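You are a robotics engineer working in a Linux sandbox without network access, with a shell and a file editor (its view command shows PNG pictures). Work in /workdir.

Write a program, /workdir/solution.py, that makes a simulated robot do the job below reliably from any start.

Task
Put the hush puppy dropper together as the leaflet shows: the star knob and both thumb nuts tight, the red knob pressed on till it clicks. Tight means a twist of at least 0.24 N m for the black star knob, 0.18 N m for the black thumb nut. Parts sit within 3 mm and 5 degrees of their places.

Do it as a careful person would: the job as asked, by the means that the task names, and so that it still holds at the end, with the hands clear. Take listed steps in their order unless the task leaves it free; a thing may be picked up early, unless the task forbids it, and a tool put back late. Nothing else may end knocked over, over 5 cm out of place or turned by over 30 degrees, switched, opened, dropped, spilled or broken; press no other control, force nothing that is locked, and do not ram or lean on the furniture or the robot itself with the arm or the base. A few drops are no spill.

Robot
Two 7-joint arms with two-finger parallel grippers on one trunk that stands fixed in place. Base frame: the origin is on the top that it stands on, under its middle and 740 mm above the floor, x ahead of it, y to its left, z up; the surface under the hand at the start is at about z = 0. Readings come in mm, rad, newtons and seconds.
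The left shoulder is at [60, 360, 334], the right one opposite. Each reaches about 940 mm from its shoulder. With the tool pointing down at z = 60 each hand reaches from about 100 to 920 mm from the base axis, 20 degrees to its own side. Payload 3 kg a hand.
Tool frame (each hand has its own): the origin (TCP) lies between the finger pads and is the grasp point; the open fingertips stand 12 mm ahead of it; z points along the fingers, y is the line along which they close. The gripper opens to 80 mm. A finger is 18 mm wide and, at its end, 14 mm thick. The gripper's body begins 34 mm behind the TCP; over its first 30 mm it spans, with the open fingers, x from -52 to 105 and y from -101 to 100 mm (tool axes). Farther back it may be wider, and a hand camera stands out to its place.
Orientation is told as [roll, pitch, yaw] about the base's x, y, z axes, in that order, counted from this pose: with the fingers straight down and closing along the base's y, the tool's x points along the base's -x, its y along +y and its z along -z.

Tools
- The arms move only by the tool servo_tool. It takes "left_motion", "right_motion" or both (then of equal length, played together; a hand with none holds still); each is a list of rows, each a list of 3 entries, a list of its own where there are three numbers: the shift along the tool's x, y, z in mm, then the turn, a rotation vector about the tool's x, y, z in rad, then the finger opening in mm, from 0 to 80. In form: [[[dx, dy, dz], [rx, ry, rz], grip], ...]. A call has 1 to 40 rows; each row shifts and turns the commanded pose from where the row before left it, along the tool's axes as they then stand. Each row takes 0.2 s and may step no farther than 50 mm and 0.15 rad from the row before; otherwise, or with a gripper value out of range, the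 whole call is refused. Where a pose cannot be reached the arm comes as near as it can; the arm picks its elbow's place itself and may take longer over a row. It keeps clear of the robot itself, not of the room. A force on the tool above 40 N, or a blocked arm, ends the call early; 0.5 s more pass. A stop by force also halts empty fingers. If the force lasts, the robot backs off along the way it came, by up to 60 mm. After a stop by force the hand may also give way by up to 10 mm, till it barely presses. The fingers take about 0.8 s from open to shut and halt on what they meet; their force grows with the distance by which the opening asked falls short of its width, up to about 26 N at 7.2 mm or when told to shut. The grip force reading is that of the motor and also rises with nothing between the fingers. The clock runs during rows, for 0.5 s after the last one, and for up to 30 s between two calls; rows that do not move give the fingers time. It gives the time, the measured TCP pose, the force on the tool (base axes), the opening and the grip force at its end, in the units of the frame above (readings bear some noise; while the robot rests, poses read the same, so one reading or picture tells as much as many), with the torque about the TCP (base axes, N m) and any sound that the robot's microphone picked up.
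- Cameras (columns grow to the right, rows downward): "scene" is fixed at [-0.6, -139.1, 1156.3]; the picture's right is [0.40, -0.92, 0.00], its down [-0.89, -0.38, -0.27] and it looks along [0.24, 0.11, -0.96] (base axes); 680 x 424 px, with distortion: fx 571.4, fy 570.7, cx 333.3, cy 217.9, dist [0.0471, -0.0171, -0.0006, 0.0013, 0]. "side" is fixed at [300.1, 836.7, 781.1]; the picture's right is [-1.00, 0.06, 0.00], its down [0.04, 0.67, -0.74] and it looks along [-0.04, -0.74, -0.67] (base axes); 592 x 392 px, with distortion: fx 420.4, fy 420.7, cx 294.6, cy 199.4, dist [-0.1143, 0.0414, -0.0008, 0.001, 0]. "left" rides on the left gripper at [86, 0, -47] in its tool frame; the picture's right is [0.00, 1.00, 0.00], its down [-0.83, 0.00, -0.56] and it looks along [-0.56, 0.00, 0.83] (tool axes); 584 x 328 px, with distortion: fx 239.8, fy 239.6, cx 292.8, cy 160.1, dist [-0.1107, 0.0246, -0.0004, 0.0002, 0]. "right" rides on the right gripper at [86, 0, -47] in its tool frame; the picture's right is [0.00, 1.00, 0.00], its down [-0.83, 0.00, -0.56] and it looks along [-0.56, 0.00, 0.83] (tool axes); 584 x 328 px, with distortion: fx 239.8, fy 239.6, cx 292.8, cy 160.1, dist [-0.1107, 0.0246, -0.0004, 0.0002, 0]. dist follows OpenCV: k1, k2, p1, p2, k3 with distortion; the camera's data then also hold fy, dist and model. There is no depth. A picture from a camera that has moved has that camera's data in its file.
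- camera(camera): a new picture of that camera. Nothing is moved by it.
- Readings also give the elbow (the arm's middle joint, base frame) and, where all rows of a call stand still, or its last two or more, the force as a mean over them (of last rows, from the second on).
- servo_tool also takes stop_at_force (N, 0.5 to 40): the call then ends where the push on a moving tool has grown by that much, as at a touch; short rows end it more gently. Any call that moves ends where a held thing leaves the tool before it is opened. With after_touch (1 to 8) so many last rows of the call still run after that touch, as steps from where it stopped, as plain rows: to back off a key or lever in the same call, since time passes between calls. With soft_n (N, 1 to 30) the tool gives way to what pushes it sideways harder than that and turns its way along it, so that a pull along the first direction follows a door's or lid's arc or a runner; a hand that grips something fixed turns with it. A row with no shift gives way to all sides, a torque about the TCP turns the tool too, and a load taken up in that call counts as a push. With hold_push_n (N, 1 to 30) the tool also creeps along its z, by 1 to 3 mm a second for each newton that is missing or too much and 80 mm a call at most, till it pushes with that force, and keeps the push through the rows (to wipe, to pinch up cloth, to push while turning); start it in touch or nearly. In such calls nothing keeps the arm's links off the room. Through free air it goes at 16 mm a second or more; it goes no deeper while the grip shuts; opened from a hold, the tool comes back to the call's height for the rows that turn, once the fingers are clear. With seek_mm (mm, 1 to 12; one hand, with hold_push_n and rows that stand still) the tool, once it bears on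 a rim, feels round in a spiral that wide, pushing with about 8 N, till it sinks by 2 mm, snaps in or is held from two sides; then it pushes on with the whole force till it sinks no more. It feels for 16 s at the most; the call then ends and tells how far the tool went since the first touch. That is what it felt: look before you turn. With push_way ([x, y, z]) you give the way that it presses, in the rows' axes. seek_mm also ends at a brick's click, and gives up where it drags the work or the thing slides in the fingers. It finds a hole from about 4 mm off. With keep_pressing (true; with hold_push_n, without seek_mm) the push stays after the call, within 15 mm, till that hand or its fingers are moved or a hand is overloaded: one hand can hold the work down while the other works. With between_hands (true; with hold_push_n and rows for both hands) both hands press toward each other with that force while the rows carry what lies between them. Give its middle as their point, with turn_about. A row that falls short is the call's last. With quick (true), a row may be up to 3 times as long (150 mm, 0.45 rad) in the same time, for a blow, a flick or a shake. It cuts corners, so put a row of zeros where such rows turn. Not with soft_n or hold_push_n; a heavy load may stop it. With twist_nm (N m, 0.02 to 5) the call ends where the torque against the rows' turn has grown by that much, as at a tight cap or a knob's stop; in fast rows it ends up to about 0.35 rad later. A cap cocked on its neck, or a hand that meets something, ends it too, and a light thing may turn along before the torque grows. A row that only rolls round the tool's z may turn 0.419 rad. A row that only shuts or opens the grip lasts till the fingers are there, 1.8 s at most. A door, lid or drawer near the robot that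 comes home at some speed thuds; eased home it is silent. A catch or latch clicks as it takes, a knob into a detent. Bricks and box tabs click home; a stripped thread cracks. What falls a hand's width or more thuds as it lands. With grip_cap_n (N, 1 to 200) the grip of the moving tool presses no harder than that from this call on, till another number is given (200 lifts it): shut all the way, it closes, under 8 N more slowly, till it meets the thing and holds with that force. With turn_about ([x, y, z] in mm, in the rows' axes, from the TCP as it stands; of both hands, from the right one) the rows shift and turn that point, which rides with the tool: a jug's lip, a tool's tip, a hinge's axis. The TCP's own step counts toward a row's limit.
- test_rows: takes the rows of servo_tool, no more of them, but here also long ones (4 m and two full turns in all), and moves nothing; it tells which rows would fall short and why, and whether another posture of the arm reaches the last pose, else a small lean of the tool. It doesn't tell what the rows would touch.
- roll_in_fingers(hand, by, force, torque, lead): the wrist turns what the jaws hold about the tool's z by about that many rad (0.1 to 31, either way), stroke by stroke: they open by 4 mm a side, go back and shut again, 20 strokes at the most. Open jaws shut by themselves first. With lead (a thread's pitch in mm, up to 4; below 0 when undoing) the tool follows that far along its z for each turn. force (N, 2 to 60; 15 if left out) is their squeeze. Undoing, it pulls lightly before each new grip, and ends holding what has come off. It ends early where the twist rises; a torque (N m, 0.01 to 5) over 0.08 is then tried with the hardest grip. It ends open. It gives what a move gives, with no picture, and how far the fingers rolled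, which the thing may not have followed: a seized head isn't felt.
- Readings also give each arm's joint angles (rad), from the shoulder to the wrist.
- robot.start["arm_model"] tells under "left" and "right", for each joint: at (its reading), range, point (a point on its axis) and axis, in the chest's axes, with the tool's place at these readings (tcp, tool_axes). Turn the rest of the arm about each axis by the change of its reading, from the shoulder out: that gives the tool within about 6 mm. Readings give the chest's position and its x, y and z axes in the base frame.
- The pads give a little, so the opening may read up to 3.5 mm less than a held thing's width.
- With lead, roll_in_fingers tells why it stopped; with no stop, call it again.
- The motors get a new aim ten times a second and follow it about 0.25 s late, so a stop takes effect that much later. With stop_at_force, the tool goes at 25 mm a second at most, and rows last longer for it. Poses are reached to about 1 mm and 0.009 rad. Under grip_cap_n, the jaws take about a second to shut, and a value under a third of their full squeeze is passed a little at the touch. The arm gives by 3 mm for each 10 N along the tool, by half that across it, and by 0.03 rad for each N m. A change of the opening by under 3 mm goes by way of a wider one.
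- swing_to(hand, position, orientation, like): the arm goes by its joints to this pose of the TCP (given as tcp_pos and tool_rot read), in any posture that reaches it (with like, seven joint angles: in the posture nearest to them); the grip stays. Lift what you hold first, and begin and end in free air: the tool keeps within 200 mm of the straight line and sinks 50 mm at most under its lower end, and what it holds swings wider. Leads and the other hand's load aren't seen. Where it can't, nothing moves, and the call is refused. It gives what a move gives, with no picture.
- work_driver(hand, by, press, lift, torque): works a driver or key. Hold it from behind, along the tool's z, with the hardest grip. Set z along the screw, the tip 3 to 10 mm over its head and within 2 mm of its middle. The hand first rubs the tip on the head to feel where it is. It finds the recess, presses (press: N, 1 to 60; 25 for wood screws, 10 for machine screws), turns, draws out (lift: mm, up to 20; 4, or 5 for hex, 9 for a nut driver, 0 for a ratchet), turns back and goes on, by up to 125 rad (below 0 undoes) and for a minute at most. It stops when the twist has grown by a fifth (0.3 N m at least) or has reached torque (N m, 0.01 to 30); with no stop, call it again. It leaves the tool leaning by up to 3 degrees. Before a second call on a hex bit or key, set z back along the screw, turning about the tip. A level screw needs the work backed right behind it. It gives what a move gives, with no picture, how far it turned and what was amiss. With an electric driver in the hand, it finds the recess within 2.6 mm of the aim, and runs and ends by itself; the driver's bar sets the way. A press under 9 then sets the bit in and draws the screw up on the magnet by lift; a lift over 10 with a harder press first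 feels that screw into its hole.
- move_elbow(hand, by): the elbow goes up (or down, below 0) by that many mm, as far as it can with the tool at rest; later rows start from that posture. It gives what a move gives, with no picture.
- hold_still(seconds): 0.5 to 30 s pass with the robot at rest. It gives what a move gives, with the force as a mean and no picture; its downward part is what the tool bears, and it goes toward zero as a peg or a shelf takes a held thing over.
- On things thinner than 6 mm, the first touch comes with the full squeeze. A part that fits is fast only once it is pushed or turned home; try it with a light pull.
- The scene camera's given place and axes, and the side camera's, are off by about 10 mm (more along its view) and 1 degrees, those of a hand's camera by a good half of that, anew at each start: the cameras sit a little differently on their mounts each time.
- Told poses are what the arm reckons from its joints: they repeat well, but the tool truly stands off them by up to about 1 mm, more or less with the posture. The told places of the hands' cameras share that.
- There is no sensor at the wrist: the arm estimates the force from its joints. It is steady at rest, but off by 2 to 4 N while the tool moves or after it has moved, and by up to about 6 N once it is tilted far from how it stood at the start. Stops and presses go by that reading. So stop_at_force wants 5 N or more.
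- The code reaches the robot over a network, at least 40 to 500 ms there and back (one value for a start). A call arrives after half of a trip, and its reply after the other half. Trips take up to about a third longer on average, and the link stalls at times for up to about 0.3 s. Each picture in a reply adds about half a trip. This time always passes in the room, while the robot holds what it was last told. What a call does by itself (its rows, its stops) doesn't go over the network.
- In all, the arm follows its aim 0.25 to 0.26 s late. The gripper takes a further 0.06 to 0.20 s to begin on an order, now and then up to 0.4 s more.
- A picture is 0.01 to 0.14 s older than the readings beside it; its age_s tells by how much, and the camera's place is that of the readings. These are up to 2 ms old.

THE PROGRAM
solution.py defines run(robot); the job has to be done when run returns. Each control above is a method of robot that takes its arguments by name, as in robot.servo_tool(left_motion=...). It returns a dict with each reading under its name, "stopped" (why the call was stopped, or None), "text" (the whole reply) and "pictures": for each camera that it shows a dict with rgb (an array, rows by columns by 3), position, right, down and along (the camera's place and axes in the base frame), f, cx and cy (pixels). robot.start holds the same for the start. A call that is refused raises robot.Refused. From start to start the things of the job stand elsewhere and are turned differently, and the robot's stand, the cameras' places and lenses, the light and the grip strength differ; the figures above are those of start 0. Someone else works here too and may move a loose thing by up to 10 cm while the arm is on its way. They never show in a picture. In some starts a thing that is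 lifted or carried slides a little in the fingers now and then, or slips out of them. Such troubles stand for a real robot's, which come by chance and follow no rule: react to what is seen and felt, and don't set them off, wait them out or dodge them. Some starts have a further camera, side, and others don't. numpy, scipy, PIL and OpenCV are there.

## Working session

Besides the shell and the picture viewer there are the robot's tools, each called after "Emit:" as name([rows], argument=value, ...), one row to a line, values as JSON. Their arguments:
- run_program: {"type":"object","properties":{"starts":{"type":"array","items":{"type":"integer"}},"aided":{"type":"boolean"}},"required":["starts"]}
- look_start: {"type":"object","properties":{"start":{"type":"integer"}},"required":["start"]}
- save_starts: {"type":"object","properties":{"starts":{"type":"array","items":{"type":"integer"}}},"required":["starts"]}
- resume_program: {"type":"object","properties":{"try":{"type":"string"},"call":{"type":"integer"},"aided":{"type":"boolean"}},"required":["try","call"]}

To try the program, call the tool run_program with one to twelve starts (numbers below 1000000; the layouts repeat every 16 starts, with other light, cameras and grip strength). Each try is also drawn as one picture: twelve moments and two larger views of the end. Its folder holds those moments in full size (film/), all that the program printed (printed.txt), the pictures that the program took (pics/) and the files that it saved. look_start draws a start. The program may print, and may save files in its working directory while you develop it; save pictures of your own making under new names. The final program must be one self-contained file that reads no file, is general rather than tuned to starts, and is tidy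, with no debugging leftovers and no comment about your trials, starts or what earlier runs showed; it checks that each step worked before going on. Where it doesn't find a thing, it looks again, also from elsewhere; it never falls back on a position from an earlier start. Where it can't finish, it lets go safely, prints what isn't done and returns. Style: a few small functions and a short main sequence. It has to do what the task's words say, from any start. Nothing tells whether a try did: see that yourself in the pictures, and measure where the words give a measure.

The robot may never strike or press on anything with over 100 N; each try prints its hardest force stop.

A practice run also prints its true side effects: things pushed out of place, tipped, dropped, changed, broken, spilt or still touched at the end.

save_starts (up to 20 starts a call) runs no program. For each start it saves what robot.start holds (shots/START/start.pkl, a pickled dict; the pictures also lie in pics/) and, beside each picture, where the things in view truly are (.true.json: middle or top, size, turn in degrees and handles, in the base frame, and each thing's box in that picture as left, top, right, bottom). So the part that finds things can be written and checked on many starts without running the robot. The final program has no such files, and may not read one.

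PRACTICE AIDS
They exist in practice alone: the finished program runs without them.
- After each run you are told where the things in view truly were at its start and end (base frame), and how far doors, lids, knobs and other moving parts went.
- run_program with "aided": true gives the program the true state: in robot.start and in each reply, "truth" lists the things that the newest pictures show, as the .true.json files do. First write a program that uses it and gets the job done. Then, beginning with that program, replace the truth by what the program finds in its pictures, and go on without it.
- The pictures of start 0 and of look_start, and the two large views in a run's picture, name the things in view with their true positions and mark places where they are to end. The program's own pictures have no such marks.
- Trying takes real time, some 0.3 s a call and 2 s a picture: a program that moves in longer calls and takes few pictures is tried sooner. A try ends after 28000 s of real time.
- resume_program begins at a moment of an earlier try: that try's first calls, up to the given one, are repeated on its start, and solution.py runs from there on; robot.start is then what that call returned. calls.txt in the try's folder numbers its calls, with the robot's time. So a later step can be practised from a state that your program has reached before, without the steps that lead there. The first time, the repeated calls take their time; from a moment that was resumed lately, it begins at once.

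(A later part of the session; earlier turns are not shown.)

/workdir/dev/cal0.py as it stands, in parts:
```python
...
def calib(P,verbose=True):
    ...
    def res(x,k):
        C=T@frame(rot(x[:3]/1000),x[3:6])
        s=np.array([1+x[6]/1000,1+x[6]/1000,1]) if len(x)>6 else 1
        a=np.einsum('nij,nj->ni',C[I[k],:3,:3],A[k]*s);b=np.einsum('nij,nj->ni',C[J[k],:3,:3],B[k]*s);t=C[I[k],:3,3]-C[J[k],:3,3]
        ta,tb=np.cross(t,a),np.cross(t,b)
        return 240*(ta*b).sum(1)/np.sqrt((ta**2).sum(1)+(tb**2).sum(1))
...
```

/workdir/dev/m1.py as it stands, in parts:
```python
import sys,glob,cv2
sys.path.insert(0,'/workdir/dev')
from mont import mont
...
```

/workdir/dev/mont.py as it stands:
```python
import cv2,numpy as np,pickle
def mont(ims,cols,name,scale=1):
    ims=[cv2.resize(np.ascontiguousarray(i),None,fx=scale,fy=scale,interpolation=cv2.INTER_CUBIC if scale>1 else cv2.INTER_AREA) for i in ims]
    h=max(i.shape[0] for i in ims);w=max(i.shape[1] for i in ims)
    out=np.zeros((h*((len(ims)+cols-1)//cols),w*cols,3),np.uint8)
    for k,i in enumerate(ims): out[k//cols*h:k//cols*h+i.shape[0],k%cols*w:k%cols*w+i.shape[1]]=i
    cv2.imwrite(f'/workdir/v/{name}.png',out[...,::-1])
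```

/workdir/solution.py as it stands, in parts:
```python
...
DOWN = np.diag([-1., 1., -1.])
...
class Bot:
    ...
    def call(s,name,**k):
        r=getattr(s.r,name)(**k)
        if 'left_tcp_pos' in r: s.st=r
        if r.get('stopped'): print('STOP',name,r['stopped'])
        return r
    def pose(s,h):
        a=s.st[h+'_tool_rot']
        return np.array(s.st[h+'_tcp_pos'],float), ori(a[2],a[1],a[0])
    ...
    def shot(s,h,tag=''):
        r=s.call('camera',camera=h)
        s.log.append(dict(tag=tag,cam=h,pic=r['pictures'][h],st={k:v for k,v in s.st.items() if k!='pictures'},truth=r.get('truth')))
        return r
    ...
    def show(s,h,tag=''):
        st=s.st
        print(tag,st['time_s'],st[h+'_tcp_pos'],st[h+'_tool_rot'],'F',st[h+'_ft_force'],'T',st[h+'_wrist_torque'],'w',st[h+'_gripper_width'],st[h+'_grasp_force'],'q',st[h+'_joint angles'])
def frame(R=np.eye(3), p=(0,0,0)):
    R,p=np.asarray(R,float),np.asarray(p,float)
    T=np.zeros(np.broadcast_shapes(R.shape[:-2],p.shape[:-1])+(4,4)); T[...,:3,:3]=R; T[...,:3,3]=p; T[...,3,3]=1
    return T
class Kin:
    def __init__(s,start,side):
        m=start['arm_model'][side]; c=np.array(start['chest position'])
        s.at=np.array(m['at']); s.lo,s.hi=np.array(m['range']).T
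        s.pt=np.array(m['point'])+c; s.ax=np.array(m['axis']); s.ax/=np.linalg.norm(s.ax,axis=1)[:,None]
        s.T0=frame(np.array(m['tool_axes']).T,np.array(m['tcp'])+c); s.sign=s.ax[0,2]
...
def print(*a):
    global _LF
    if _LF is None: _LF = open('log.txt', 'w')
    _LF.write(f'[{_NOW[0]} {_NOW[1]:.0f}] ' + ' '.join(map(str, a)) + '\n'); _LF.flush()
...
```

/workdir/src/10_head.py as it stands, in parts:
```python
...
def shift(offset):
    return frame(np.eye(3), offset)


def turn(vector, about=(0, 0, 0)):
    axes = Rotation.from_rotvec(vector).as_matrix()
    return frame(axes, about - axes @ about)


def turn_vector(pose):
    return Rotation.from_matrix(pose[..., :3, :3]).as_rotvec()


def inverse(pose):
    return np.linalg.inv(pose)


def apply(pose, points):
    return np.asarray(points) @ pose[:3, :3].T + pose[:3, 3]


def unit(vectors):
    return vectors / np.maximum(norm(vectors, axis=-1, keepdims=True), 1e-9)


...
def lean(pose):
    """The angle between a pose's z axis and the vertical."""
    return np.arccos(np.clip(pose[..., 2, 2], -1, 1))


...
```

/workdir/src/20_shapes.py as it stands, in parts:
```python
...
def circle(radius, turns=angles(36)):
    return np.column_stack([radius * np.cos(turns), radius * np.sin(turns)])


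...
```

View /workdir/v/a.png

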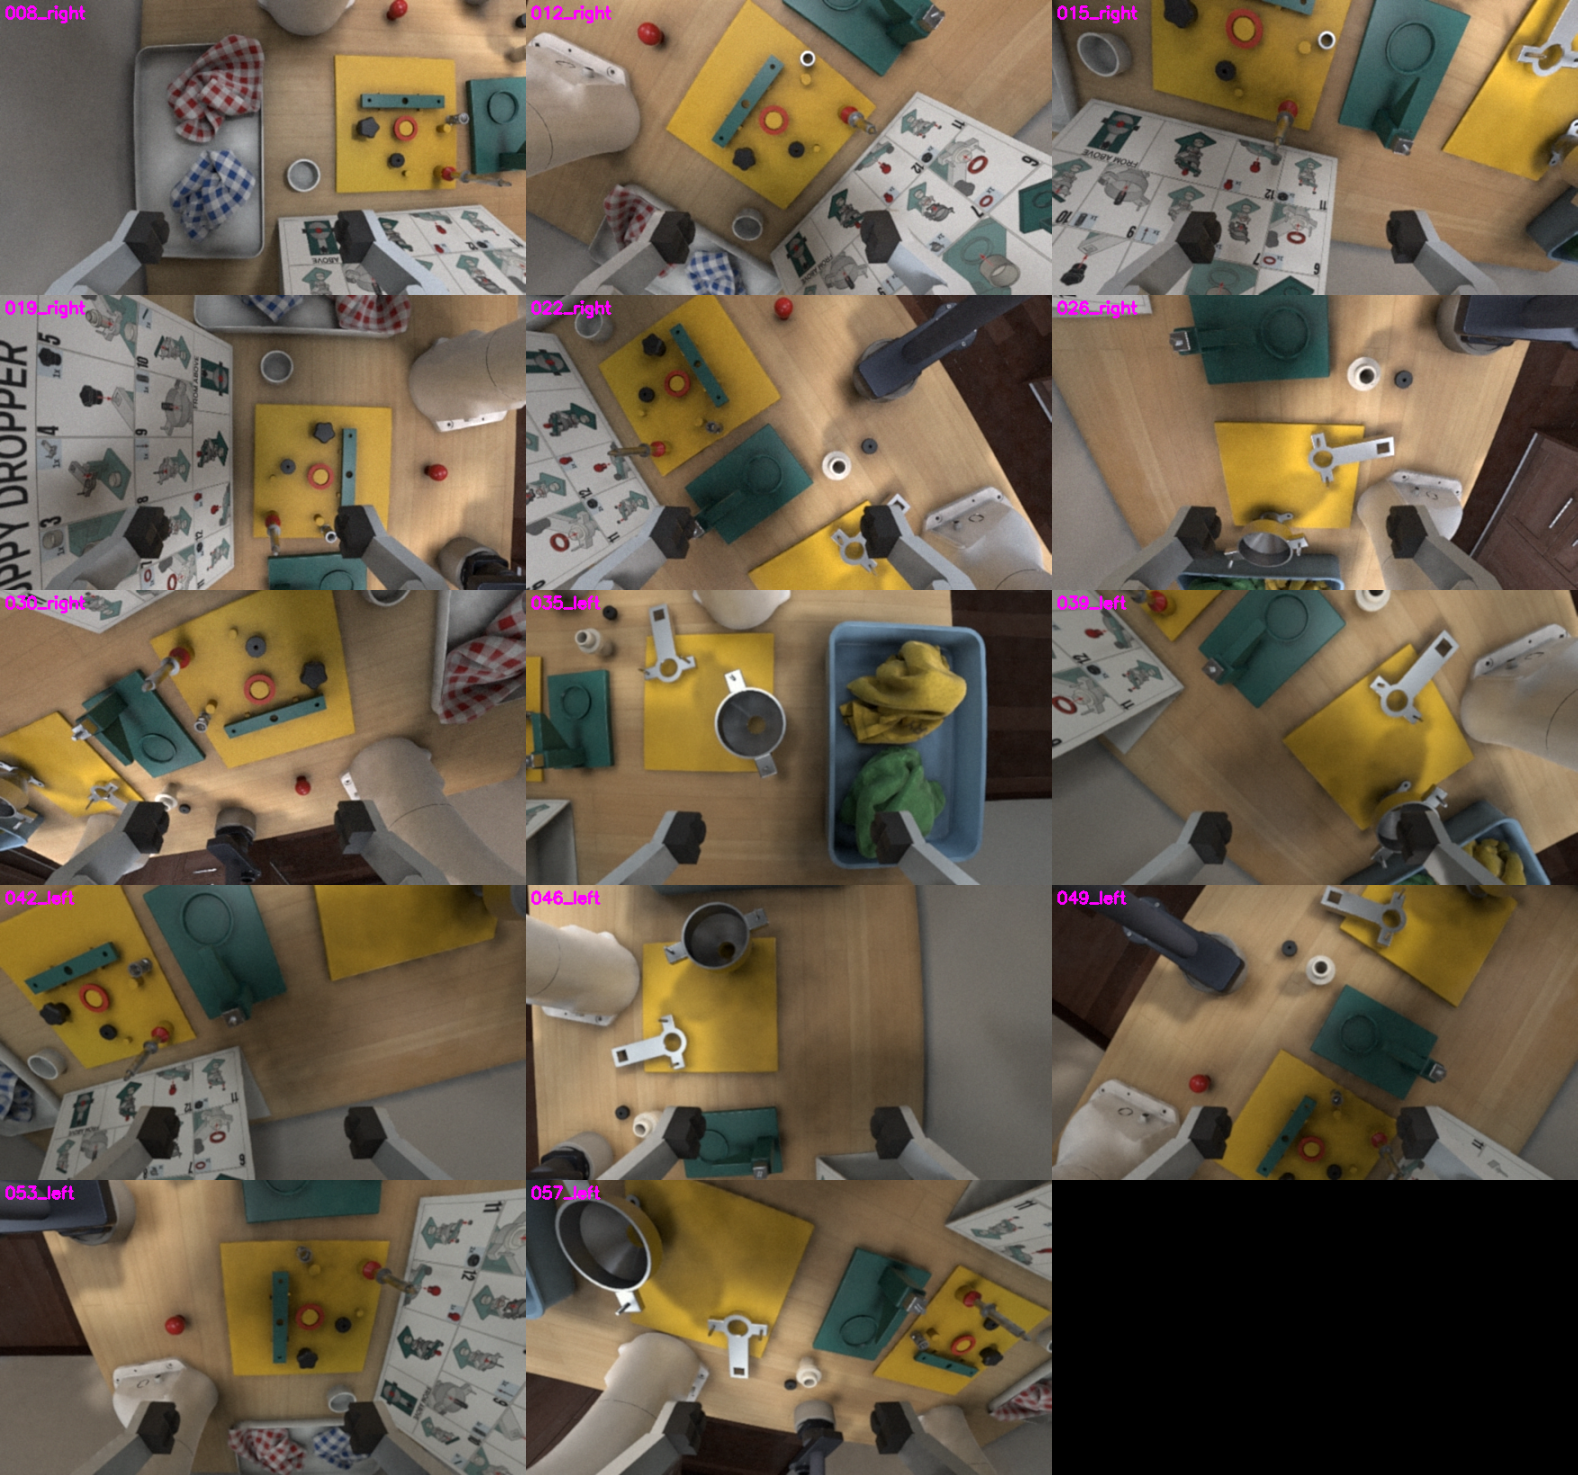

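View /workdir/v/lf1.png

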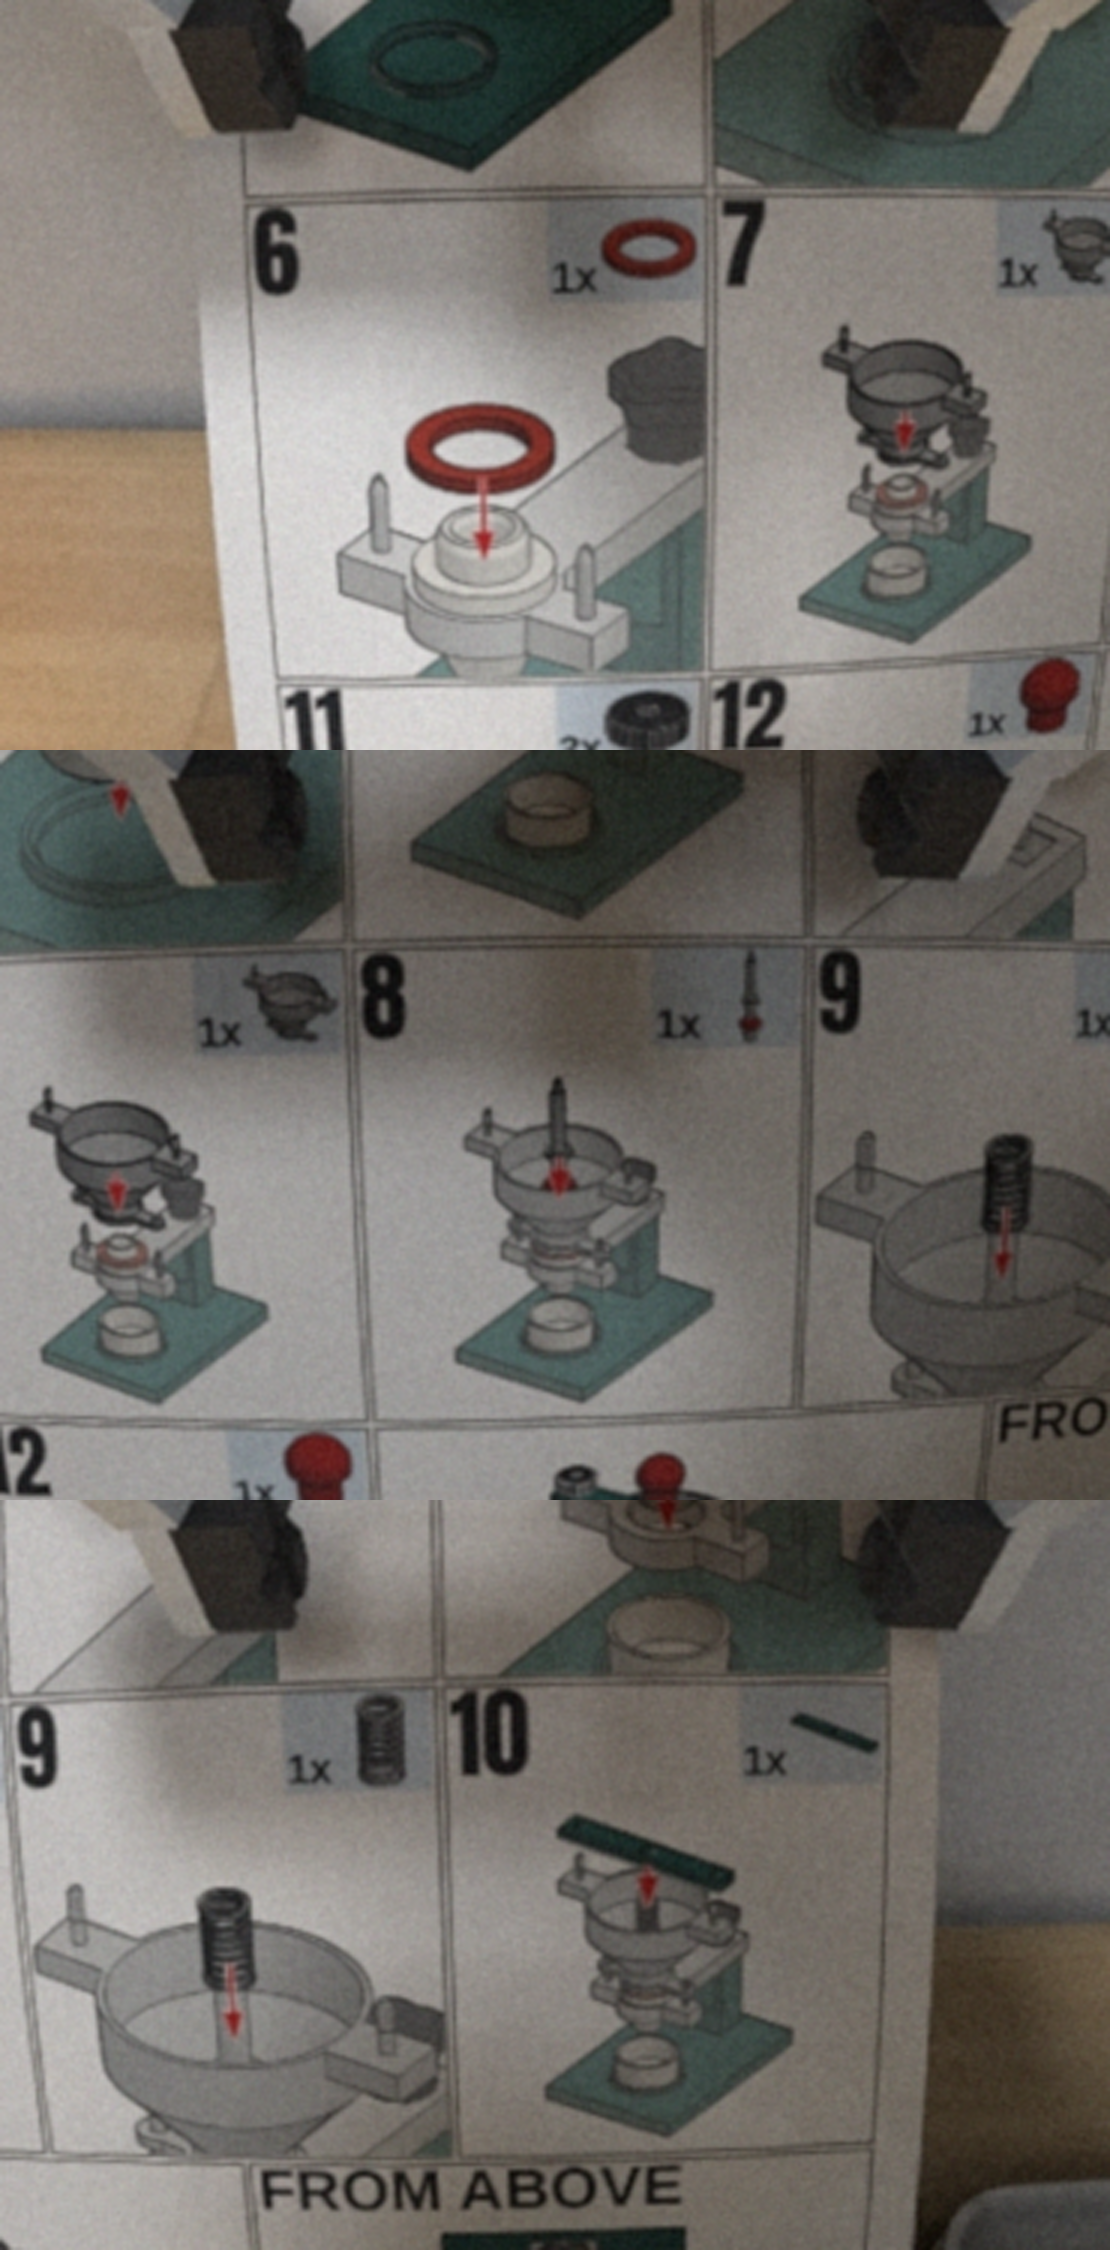

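```bash
cd /workdir && cat > src/30_views.py <<'E'

class Part:
    """A thing of a known kind at a pose."""

    def __init__(self, kind, pose):
        self.kind, self.shape, self.pose = kind, SHAPES[kind], pose

    @property
    def centre(self):
        return apply(self.pose, self.shape.centre)

    @property
    def skin(self):
        return apply(self.pose, self.shape.skin)

    def moved(self, change):
        return Part(self.kind, change @ self.pose)

    def hides(self, points, eye):
        back = inverse(self.pose)
        return self.shape.hides(apply(back, points + 3 * unit(eye - points)), apply(back, eye))


# ---------------------------------------------------------------- pictures

MOUNT = frame([[0, -0.8273, -0.5618], [1, 0, 0], [0, -0.5618, 0.8273]], [86, 0, -47])


def sample(image, pixels):
    """An image's values at (..., 2) pixel positions; zero outside of it."""
    where = pixels.reshape(len(pixels), -1, 2).astype(np.float32)
    return cv2.remap(image, where, None, cv2.INTER_LINEAR).reshape(pixels.shape[:-1] + image.shape[2:])


class View:
    """A hand camera's picture, with the tool pose and finger opening at which it was taken."""

    def __init__(self, picture, tool, opening, mount):
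        self.picture, self.tool, self.opening = picture, tool, opening
        self.rgb = np.asarray(picture["rgb"], np.uint8)
        self.pose = tool @ mount
        self.eye = self.pose[:3, 3]
        self.focal = np.array([picture["f"], picture.get("fy", picture["f"])])
        self.middle = np.array([picture["cx"], picture["cy"]])
        self.distortion = picture.get("dist", [0] * 5)

    def _distort(self, plane):
        k1, k2, p1, p2, k3 = self.distortion
        x, y = plane[..., 0], plane[..., 1]
        square = np.minimum(x * x + y * y, 4)
        scale = 1 + square * (k1 + square * (k2 + square * k3)) + 2 * (p1 * y + p2 * x)
        return np.stack([x * scale + p2 * square, y * scale + p1 * square], -1)

    def project(self, points):
        local = (points - self.eye) @ self.pose[:3, :3]
        plane = np.clip(local[..., :2] / np.maximum(local[..., 2:], 1e-3), -9, 9)
        return self._distort(plane) * self.focal + self.middle

    def rays(self, pixels):
        """The pixels' directions in the camera's axes."""
        plane = wanted = (pixels - self.middle) / self.focal
        for _ in range(12):
            plane = plane + wanted - self._distort(plane)
        return np.column_stack([plane, np.ones(len(plane))])

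    def cover(self, *clouds):
        """A mask of the convex outlines of point clouds."""
        mask = np.zeros(self.rgb.shape[:2], np.uint8)
        for cloud in clouds:
            cv2.fillConvexPoly(mask, cv2.convexHull(self.project(cloud).round().astype(np.int32)), 1)
        return mask

    @cached_property
    def clear(self):
        """1 where the picture is not taken up by the hand's own fingers."""
        finger = SHAPES["finger"].skin + self.opening / 2 * Y
        slices = [finger[abs(finger[:, 2] - z) < 9] * (1, side, 1) for z in range(-35, 15, 8) for side in (1, -1)]
        return np.pad(1 - self.cover(*[apply(self.tool, cloud) for cloud in slices])[3:-3, 3:-3], 3)

    @cached_property
    def slopes(self):
        """The colour gradients along columns and rows, relative to the local brightness."""
        smooth = cv2.GaussianBlur(self.rgb.astype(np.float32), (0, 0), 0.7)
        level = cv2.GaussianBlur(smooth.mean(2), (0, 0), 4)[..., None] + 30
        return [cv2.Scharr(smooth, -1, *order, scale=1 / 32) / level for order in ((1, 0), (0, 1))]

    def contrast(self, pixels, normals):
        """The strength of edges that run across the normals at these pixels."""
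        du, dv = (sample(slope, pixels) for slope in self.slopes)
        nu, nv = normals[..., :1], normals[..., 1:]
        return np.maximum(norm(du * nu + dv * nv, axis=-1) - norm(du * nv - dv * nu, axis=-1), 0)

    def outline(self, part, others=()):
        """A part's visible edges: points, pixels, normals in the picture and weights."""
        middle, extent, first, second = part.shape.edges.transpose(1, 0, 2)
        eye = apply(inverse(part.pose), self.eye)
        facing = [((eye - middle) * face).sum(1) > 0 for face in (first, second)]
        rim = facing[0] != facing[1]
        keep = np.flatnonzero(rim | facing[0] & ((first * second).sum(1) < 0.8))
        keep = keep[~part.shape.hides(middle[keep] + 1.2 * unit(first[keep] + second[keep]), eye)]
        for other in others:
            if other is not part:
                keep = keep[~other.hides(apply(part.pose, middle[keep]), self.eye)]
        if len(keep):
            keep = keep[sample(self.clear, self.project(apply(part.pose, middle[keep]))) > 0]
        points = apply(part.pose, middle[keep])
        pixels = self.project(points)
        along = 10 * (self.project(apply(part.pose, middle[keep] + extent[keep] / 10)) - pixels)
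        weights = np.minimum(norm(along, axis=1), 4) * np.where(rim[keep], 1, 0.5)
        return points, pixels, unit(along)[:, ::-1] * (1, -1), weights

    def nearest_edges(self, pixels, normals, reach):
        """How far along the normals the picture's edges lie, and how distinct they are (0 to 1)."""
        offsets = np.arange(-reach - 0.5, reach + 0.6, 0.5)
        profile = self.contrast(pixels[:, None] + offsets[:, None] * normals[:, None], normals[:, None])
        before, here, after = profile[:, :-2], profile[:, 1:-1], profile[:, 2:]
        places = offsets[1:-1] + 0.25 * (after - before) / np.maximum(2 * here - before - after, 1e-6)
        distinct = here ** 2 / (here ** 2 + 0.05 ** 2) * (here >= before) * (here > after)
        best = np.arange(len(pixels)), (distinct * here ** 0.3 / (1 + (2 * places / reach) ** 2)).argmax(1)
        return np.clip(places[best], -reach, reach), distinct[best]


def matched_rays(views):
    """Features that two views share: the views' indices and the rays in both."""
    sift, found = cv2.SIFT_create(contrastThreshold=0.015, enable_precise_upscale=True), []
    for view in views:
        spots, traits = sift.detectAndCompute(view.rgb, cv2.erode(view.clear, np.ones((25, 25))))
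        found.append((view.rays(np.reshape([spot.pt for spot in spots], (-1, 2))), traits))
    matches = [(i, j, found[i][0][best.queryIdx], found[j][0][best.trainIdx])
               for i, j in combinations(range(len(views)), 2) if min(len(found[i][0]), len(found[j][0])) > 1
               for best, runner_up in cv2.BFMatcher().knnMatch(found[i][1], found[j][1], k=2)
               if best.distance < 0.8 * runner_up.distance]
    return [np.array(column) for column in zip(*matches)]


def calibrate(views):
    """The camera's pose on the hand for which matched rays meet."""
    first, second, first_rays, second_rays = matched_rays(views)
    tools = np.array([view.tool for view in views])

    def mount(change):
        return MOUNT @ shift(change[:3]) @ turn(change[3:] / 1000)

    def misses(change, keep):
        cameras = tools @ mount(change)
        one, two = cameras[first[keep]], cameras[second[keep]]
        a = np.einsum("nij,nj->ni", one[:, :3, :3], first_rays[keep])
        b = np.einsum("nij,nj->ni", two[:, :3, :3], second_rays[keep])
        planes = np.cross(one[:, :3, 3] - two[:, :3, 3], [a, b])
        return views[0].focal[0] * (planes[0] * b).sum(1) / np.sqrt((planes ** 2).sum((0, 2)) + 1)

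    change = np.zeros(6)
    for gate in (15, 4, 1.5):
        keep = abs(misses(change, slice(None))) < gate
        change = least_squares(misses, change, args=(keep,), loss="cauchy", f_scale=gate / 4).x
    return mount(change)


# ---------------------------------------------------------------- measuring

def edge_equations(parts, views, others, pivot, reach):
    """For each visible edge piece: its pixel motion per shift and turn, its miss, distinctness and weight."""
    rows = [np.zeros((0, 9))]
    for view, part in product(views, parts):
        points, pixels, normals, weights = view.outline(part, [*parts, *others])
        if len(points):
            motion = ((view.project(points[:, None] + 0.1 * np.eye(3)) - pixels[:, None]) * normals[:, None]).sum(2) * 10
            rows.append(np.column_stack([motion, np.cross(points - pivot, motion),
                                         *view.nearest_edges(pixels, normals, reach), weights]))
    rows = np.concatenate(rows)
    return rows[:, :6], *rows[:, 6:].T


def fit(parts, views, slack, others=(), reaches=(6, 4, 3, 2, 2)):
    """The rigid motion that lays the parts' edges on those in the pictures.

    slack gives the expected size of the shifts along, and the turns about, the base axes.
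    """
    pivot, total, change = parts[-1].centre, np.zeros(6), np.eye(4)
    stiffness = np.diag(20 / np.square(slack))
    for reach in reaches:
        motion, miss, distinct, weight = edge_equations(
            [part.moved(change) for part in parts], views, others, pivot + total[:3], reach)
        step = np.zeros(6)
        for scale in (0.6, 0.4, 0.3, 0.25, 0.25):
            trusted = motion.T * distinct * weight / (1 + ((miss - motion @ step) / (scale * reach)) ** 2)
            step = np.linalg.solve(trusted @ motion + stiffness, trusted @ miss - stiffness @ total)
        change = shift(step[:3]) @ turn(step[3:], pivot + total[:3]) @ change
        total += step
    return change


def support(parts, views, others=()):
    """The share of the parts' visible edges that the pictures confirm."""
    _, miss, distinct, weight = edge_equations(parts, views, others, 0, 2)
    return (weight * distinct / (1 + (miss / 1.2) ** 4)).sum() / (weight.sum() + 10)

E
cat > build.sh <<'E'
#!/bin/bash
cd /workdir; cat src/*.py "$@" > solution.py; python3 -c "import ast;ast.parse(open('solution.py').read())"; wc -l solution.py
E
chmod +x build.sh
cat > dev/lib.py <<'E'
import glob,pickle,sys,json,time,os
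sys.path.insert(0,'/workdir/dev')
for _f in sorted(glob.glob('/workdir/src/*.py')): exec(compile(open(_f).read(),_f,'exec'))
from mont import mont
np.set_printoptions(precision=2,suppress=True,linewidth=200)
exec(open('/workdir/dev/truth.py').read())
def toolpose(st,h): return frame(Rotation.from_euler('xyz',st[h+'_tool_rot']).as_matrix(),st[h+'_tcp_pos'])@DOWN
def campose(p): return frame(Rotation.from_matrix(np.column_stack([p['right'],p['down'],p['along']])).as_matrix(),p['position'])
def calls(run):
    f=open(f'/workdir/runs/{run}/calls.pkl','rb'); out=[]
    while True:
        try: out.append(pickle.load(f))
        except Exception: return out
def rawviews(run,cam=False):
    C=calls(run); fs=[f for f in sorted(glob.glob(f'/workdir/runs/{run}/pics/*.png'),key=lambda f:int(f.split('/')[-1].split('_')[0])) if '/000_' not in f]
    fs=fs[-sum(n=='camera' for n,k,r in C):]
    V=[]
    for i,(n,k,r) in enumerate(C):
        if isinstance(r,dict) and 'left_tcp_pos' in r: st=r
        if n=='camera':
            h=k['camera']; p=dict(r['pictures'][h]); f=fs.pop(0); assert h in f; p['rgb']=cv2.imread(f)[...,::-1].copy()
            v=View(p,campose(p)@inverse(MOUNT) if cam else toolpose(st,h),st[h+'_gripper_width'],MOUNT); v.side=h; v.call=i; V.append(v)
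    return V
def loadviews(run,cam=False,n=14):
    V=rawviews(run,cam); fn=f'/workdir/runs/{run}/mount{int(cam)}.pkl'
    if os.path.exists(fn): M=pickle.load(open(fn,'rb'))
    else:
        M={h:calibrate([v for v in V if v.side==h][:n]) for h in {v.side for v in V}}
        pickle.dump(M,open(fn,'wb'))
    out=[]
    for v in V:
        w=View(v.picture,v.tool,v.opening,M[v.side]); w.side=v.side; w.call=v.call; out.append(w)
    return out
def overlay(v,parts,others=(),size=300,margin=1.15,crop=None):
    px=v.project(np.concatenate([p.skin for p in (crop or parts)])); c=(px.min(0)+px.max(0))/2; r=min(max(np.ptp(px,axis=0).max()/2*margin,12),300); s=size/2/r
    M=np.array([[s,0,size/2-s*c[0]],[0,s,size/2-s*c[1]]])
    im=cv2.warpAffine((255*(v.rgb/255.)**.75).astype(np.uint8),M,(size,size),flags=cv2.INTER_CUBIC)
    for p in parts:
        for q in v.outline(p,[*parts,*others])[1]: cv2.circle(im,tuple(np.round((q*s+M[:,2])*8).astype(int).tolist()),6,(0,255,0),-1,cv2.LINE_AA,3)
    return im
def shottruth(start):
    T={}
    for f in glob.glob(f'/workdir/shots/*/pics/*.true.json'):
        if int(f.split('/')[3])%16==start%16:
            for t in json.load(open(f))['things']:
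                if 'centre' in t and not any(n==t['name'] and norm(np.subtract(c,t['centre']))<12 for n,c in T): T[t['name'],tuple(t['centre'])]=t
    return list(T.values())
def desc(P):
    return f"{P[:3,3].round(1)} lean {np.degrees(lean(P)):.1f} yaw {np.degrees(np.arctan2(P[1,0],P[0,0])):.1f}"
E
cat > dev/truth.py <<'E'

_NAMES={'dropper stand':'stand','white drip cup':'cup','hopper arm':'arm','white nozzle':'nozzle','red sealing ring':'ring','batter hopper':'hopper','valve plunger':'plunger','valve spring':'spring','teal bridge':'bridge','black star knob':'star knob','black thumb nut':'thumb nut','red lift knob':'red knob'}
_MID={'stand':(0,35,58.5),'arm':(0,49.5,22),'cup':(0,0,13),'nozzle':(0,0,28),'ring':(0,0,2.5),'hopper':(0,0,51.5),'plunger':(0,0,64),'spring':(0,0,16.2),'bridge':(0,0,5),'star knob':(0,0,14),'thumb nut':(0,0,7),'red knob':(0,0,18.6)}
def truthparts(things):
    out=[]
    for t in things:
        if t['name'] in _NAMES:
            k=_NAMES[t['name']]; p=Part(k,shift(t['centre'])@turn(Z*np.radians(t.get('yaw',0)))@shift(-np.array(_MID[k]))); p.tilt=t.get('tilt',0); p.mid=np.array(t['centre'],float); out.append(p)
    return out
E
cat > dev/t4.py <<'E'
exec(open('/workdir/dev/lib.py').read())
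L=pickle.load(open('/workdir/runs/006_start13/log.pkl','rb'))
print([(i,l['tag'],l['cam'][0]) for i,l in enumerate(L)])
P=truthparts(shottruth(13))
for cam in (0,1):
    mk=lambda M:[View(l['pic'],campose(l['pic'])@inverse(MOUNT) if cam else toolpose(l['st'],l['cam']),l['st'][l['cam']+'_gripper_width'],M) for l in L if l['cam']=='right']
    t=time.time(); M=calibrate(mk(MOUNT)); print(M[:3,3],turn_vector(inverse(MOUNT)@M)*1000,time.time()-t)
    V=mk(M); pickle.dump(M,open(f'/workdir/dev/M6_{cam}.pkl','wb'))
    for p in P:
        if p.tilt>5: continue
        vs=[v for v in V if norm(v.eye-p.centre)<330 and sample(v.clear,v.project(p.centre[None]))[0]]
        t=time.time(); q=p.moved(fit([p],vs,[9,9,9,.1,.1,.1],[o for o in P if o is not p]))
        print(p.kind,len(vs),(q.centre-p.centre).round(1),desc(q.pose),'sup %.2f'%support([q],vs,[o for o in P if o is not p]),'%.1fs'%(time.time()-t))
ims=[]
for v in V[6:10]:
    i=v.rgb.copy(); i[cv2.Canny(v.clear*255,1,2)>0]=(0,255,0); ims.append(i)
mont(ims,2,'a',1.2)
E
python3 dev/t4.py
```

```text
[(0, 'survey', 'r'), (1, 'survey', 'r'), (2, 'survey', 'r'), (3, 'survey', 'r'), (4, 'survey', 'r'), (5, 'survey', 'r'), (6, 'valve plunger', 'r'), (7, 'valve plunger', 'r'), (8, 'red sealing ring', 'r'), (9, 'red sealing ring', 'r'), (10, 'teal bridge', 'r'), (11, 'black star knob', 'r'), (12, 'black star knob', 'r'), (13, 'black star knob', 'r'), (14, 'valve spring', 'r'), (15, 'white drip cup', 'r'), (16, 'red lift knob', 'r'), (17, 'red lift knob', 'r'), (18, 'nut', 'r'), (19, 'dropper stand', 'r'), (20, 'dropper stand', 'r'), (21, 'dropper stand', 'r'), (22, 'dropper stand', 'r'), (23, 'peg', 'r'), (24, 'peg', 'r'), (25, 'peg', 'r'), (26, 'white nozzle', 'r'), (27, 'white nozzle', 'r'), (28, 'white nozzle', 'r'), (29, 'hopper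 arm', 'r'), (30, 'hopper arm', 'r'), (31, 'hopper arm', 'r'), (32, 'hopper arm', 'r'), (33, 'batter hopper', 'r')]
[ 90.11  -0.38 -49.63] [1.74 2.24 8.78] 1.9086673259735107
stand 14 [-0.3 -0.2  1. ] [332.6 169.9   1.8] lean 0.7 yaw -91.9 sup 0.44 0.9s
cup 1 [0.1 0.5 0.4] [ 330.  -282.5    0.4] lean 0.2 yaw -173.2 sup 0.71 0.0s
arm 13 [-0.3 -0.3  0.3] [410.6 311.    8.4] lean 0.2 yaw 81.0 sup 0.65 0.7s
nozzle 9 [-0.4  0.3  1.3] [183.7 207.3   1.3] lean 0.2 yaw -148.6 sup 0.58 0.2s
ring 8 [-0.2  0.  -0.1] [359.8 -80.   16.4] lean 0.2 yaw -90.2 sup 0.74 0.2s
hopper 3 [0.5 1.6 0.3] [337.  504.7   8.8] lean 0.5 yaw -82.4 sup 0.51 0.2s
plunger 8 [0.1 0.2 1.2] [445.    0.3   9.2] lean 0.1 yaw -90.4 sup 0.58 0.2s
spring 3 [-0.6 -0.1  0.2] [ 230.7 -172.9    8. ] lean 1.2 yaw 177.1 sup 0.61 0.0s
bridge 5 [-0.1  0.1  0.4] [309.9 -84.9  16.4] lean 0.2 yaw -90.0 sup 0.86 0.1s
thumb nut 15 [-0.1  0.   0.3] [332.9  37.8   8.3] lean 2.0 yaw -15.0 sup 0.67 0.2s
thumb nut 3 [ 0.2 -0.2  0.5] [ 166.5 -120.2    0.5] lean 2.5 yaw 108.9 sup 0.72 0.0s
red knob 9 [0.4 0.3 1.2] [432.4  60.7   1.6] lean 1.7 yaw -61.6 sup 0.62 0.1s
[ 90.61  -0.86 -48.92] [0.57 3.81 9.08] 2.166856527328491
stand 14 [0.2 0.2 1.5] [333.2 170.5   1.9] lean 0.6 yaw -92.2 sup 0.47 0.9s
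cup 1 [ 0.9  1.7 -0.4] [ 330.9 -281.2   -0.4] lean 0.3 yaw -173.2 sup 0.71 0.0s
arm 13 [ 0.3  0.6 -0.3] [411.2 311.9   7.8] lean 0.3 yaw 81.1 sup 0.64 0.7s
nozzle 9 [0.3 1.1 0.7] [184.4 208.1   0.7] lean 0.3 yaw -148.2 sup 0.58 0.2s
ring 8 [ 0.6  1.1 -0.8] [360.6 -78.9  15.7] lean 0.1 yaw -90.6 sup 0.74 0.2s
hopper 3 [ 0.8  2.3 -0.2] [337.5 505.5   8.3] lean 0.4 yaw -82.2 sup 0.50 0.2s
plunger 7 [0.6 1.3 0.5] [445.6   1.3   8.5] lean 0.1 yaw -90.2 sup 0.58 0.2s
spring 3 [ 0.   1.1 -0.5] [ 231.3 -171.9    7.3] lean 1.1 yaw 176.9 sup 0.61 0.0s
bridge 5 [ 0.7  1.1 -0.3] [310.7 -83.9  15.7] lean 0.1 yaw -89.9 sup 0.86 0.1s
thumb nut 15 [ 0.6  1.1 -0.5] [333.5  38.9   7.5] lean 2.0 yaw -15.4 sup 0.69 0.2s
thumb nut 3 [ 0.9  0.8 -0.2] [ 167.2 -119.3   -0.2] lean 2.5 yaw 109.0 sup 0.72 0.0s
red knob 9 [0.8 1.3 0.6] [432.8  61.7   1. ] lean 1.8 yaw -61.6 sup 0.60 0.1s
```

View /workdir/v/a.png

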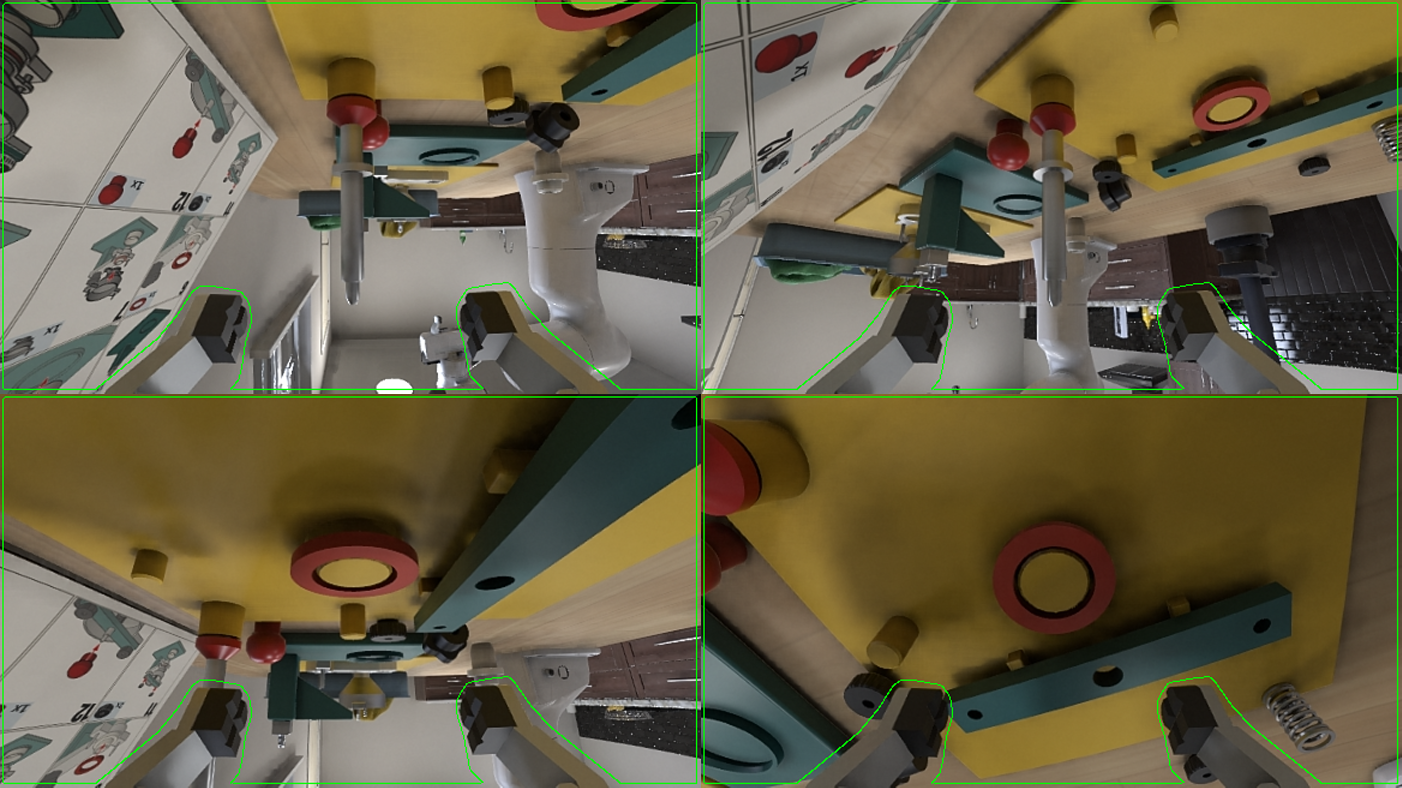

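```bash
cd /workdir && cat > dev/t5.py <<'E'
exec(open('/workdir/dev/lib.py').read())
L=pickle.load(open('/workdir/runs/006_start13/log.pkl','rb'))
P=truthparts(shottruth(13)); M=pickle.load(open('/workdir/dev/M6_0.pkl','rb'))
V=[View(l['pic'],toolpose(l['st'],l['cam']),l['st'][l['cam']+'_gripper_width'],M) for l in L]
ims=[]
for a in sys.argv[2:]:
    k,idx=a.split(':'); idx=list(map(int,idx.split(',')))
    p=min([p for p in P if p.kind==k],key=lambda p:norm(p.centre-V[idx[0]].eye))
    vs=[v for v in V if norm(v.eye-p.centre)<330 and sample(v.clear,v.project(p.centre[None]))[0]]
    q=p.moved(fit([p],vs,[9,9,9,.0001,.0001,.1],[o for o in P if o is not p])); print(k,desc(q.pose))
    ims+=[overlay(V[i],[q],size=int(sys.argv[1]))[::-1,::-1] for i in idx]
mont(ims,1600//int(sys.argv[1]),'a')
E
python3 dev/t5.py 520 stand:19,20,21,22 hopper:33,32 nozzle:26,27,28
```

```text
stand [332.7 169.5   2.3] lean 0.0 yaw -92.1
hopper [337.5 504.7   8.7] lean 0.0 yaw -82.1
nozzle [183.6 207.3   1.3] lean 0.0 yaw -148.6
```

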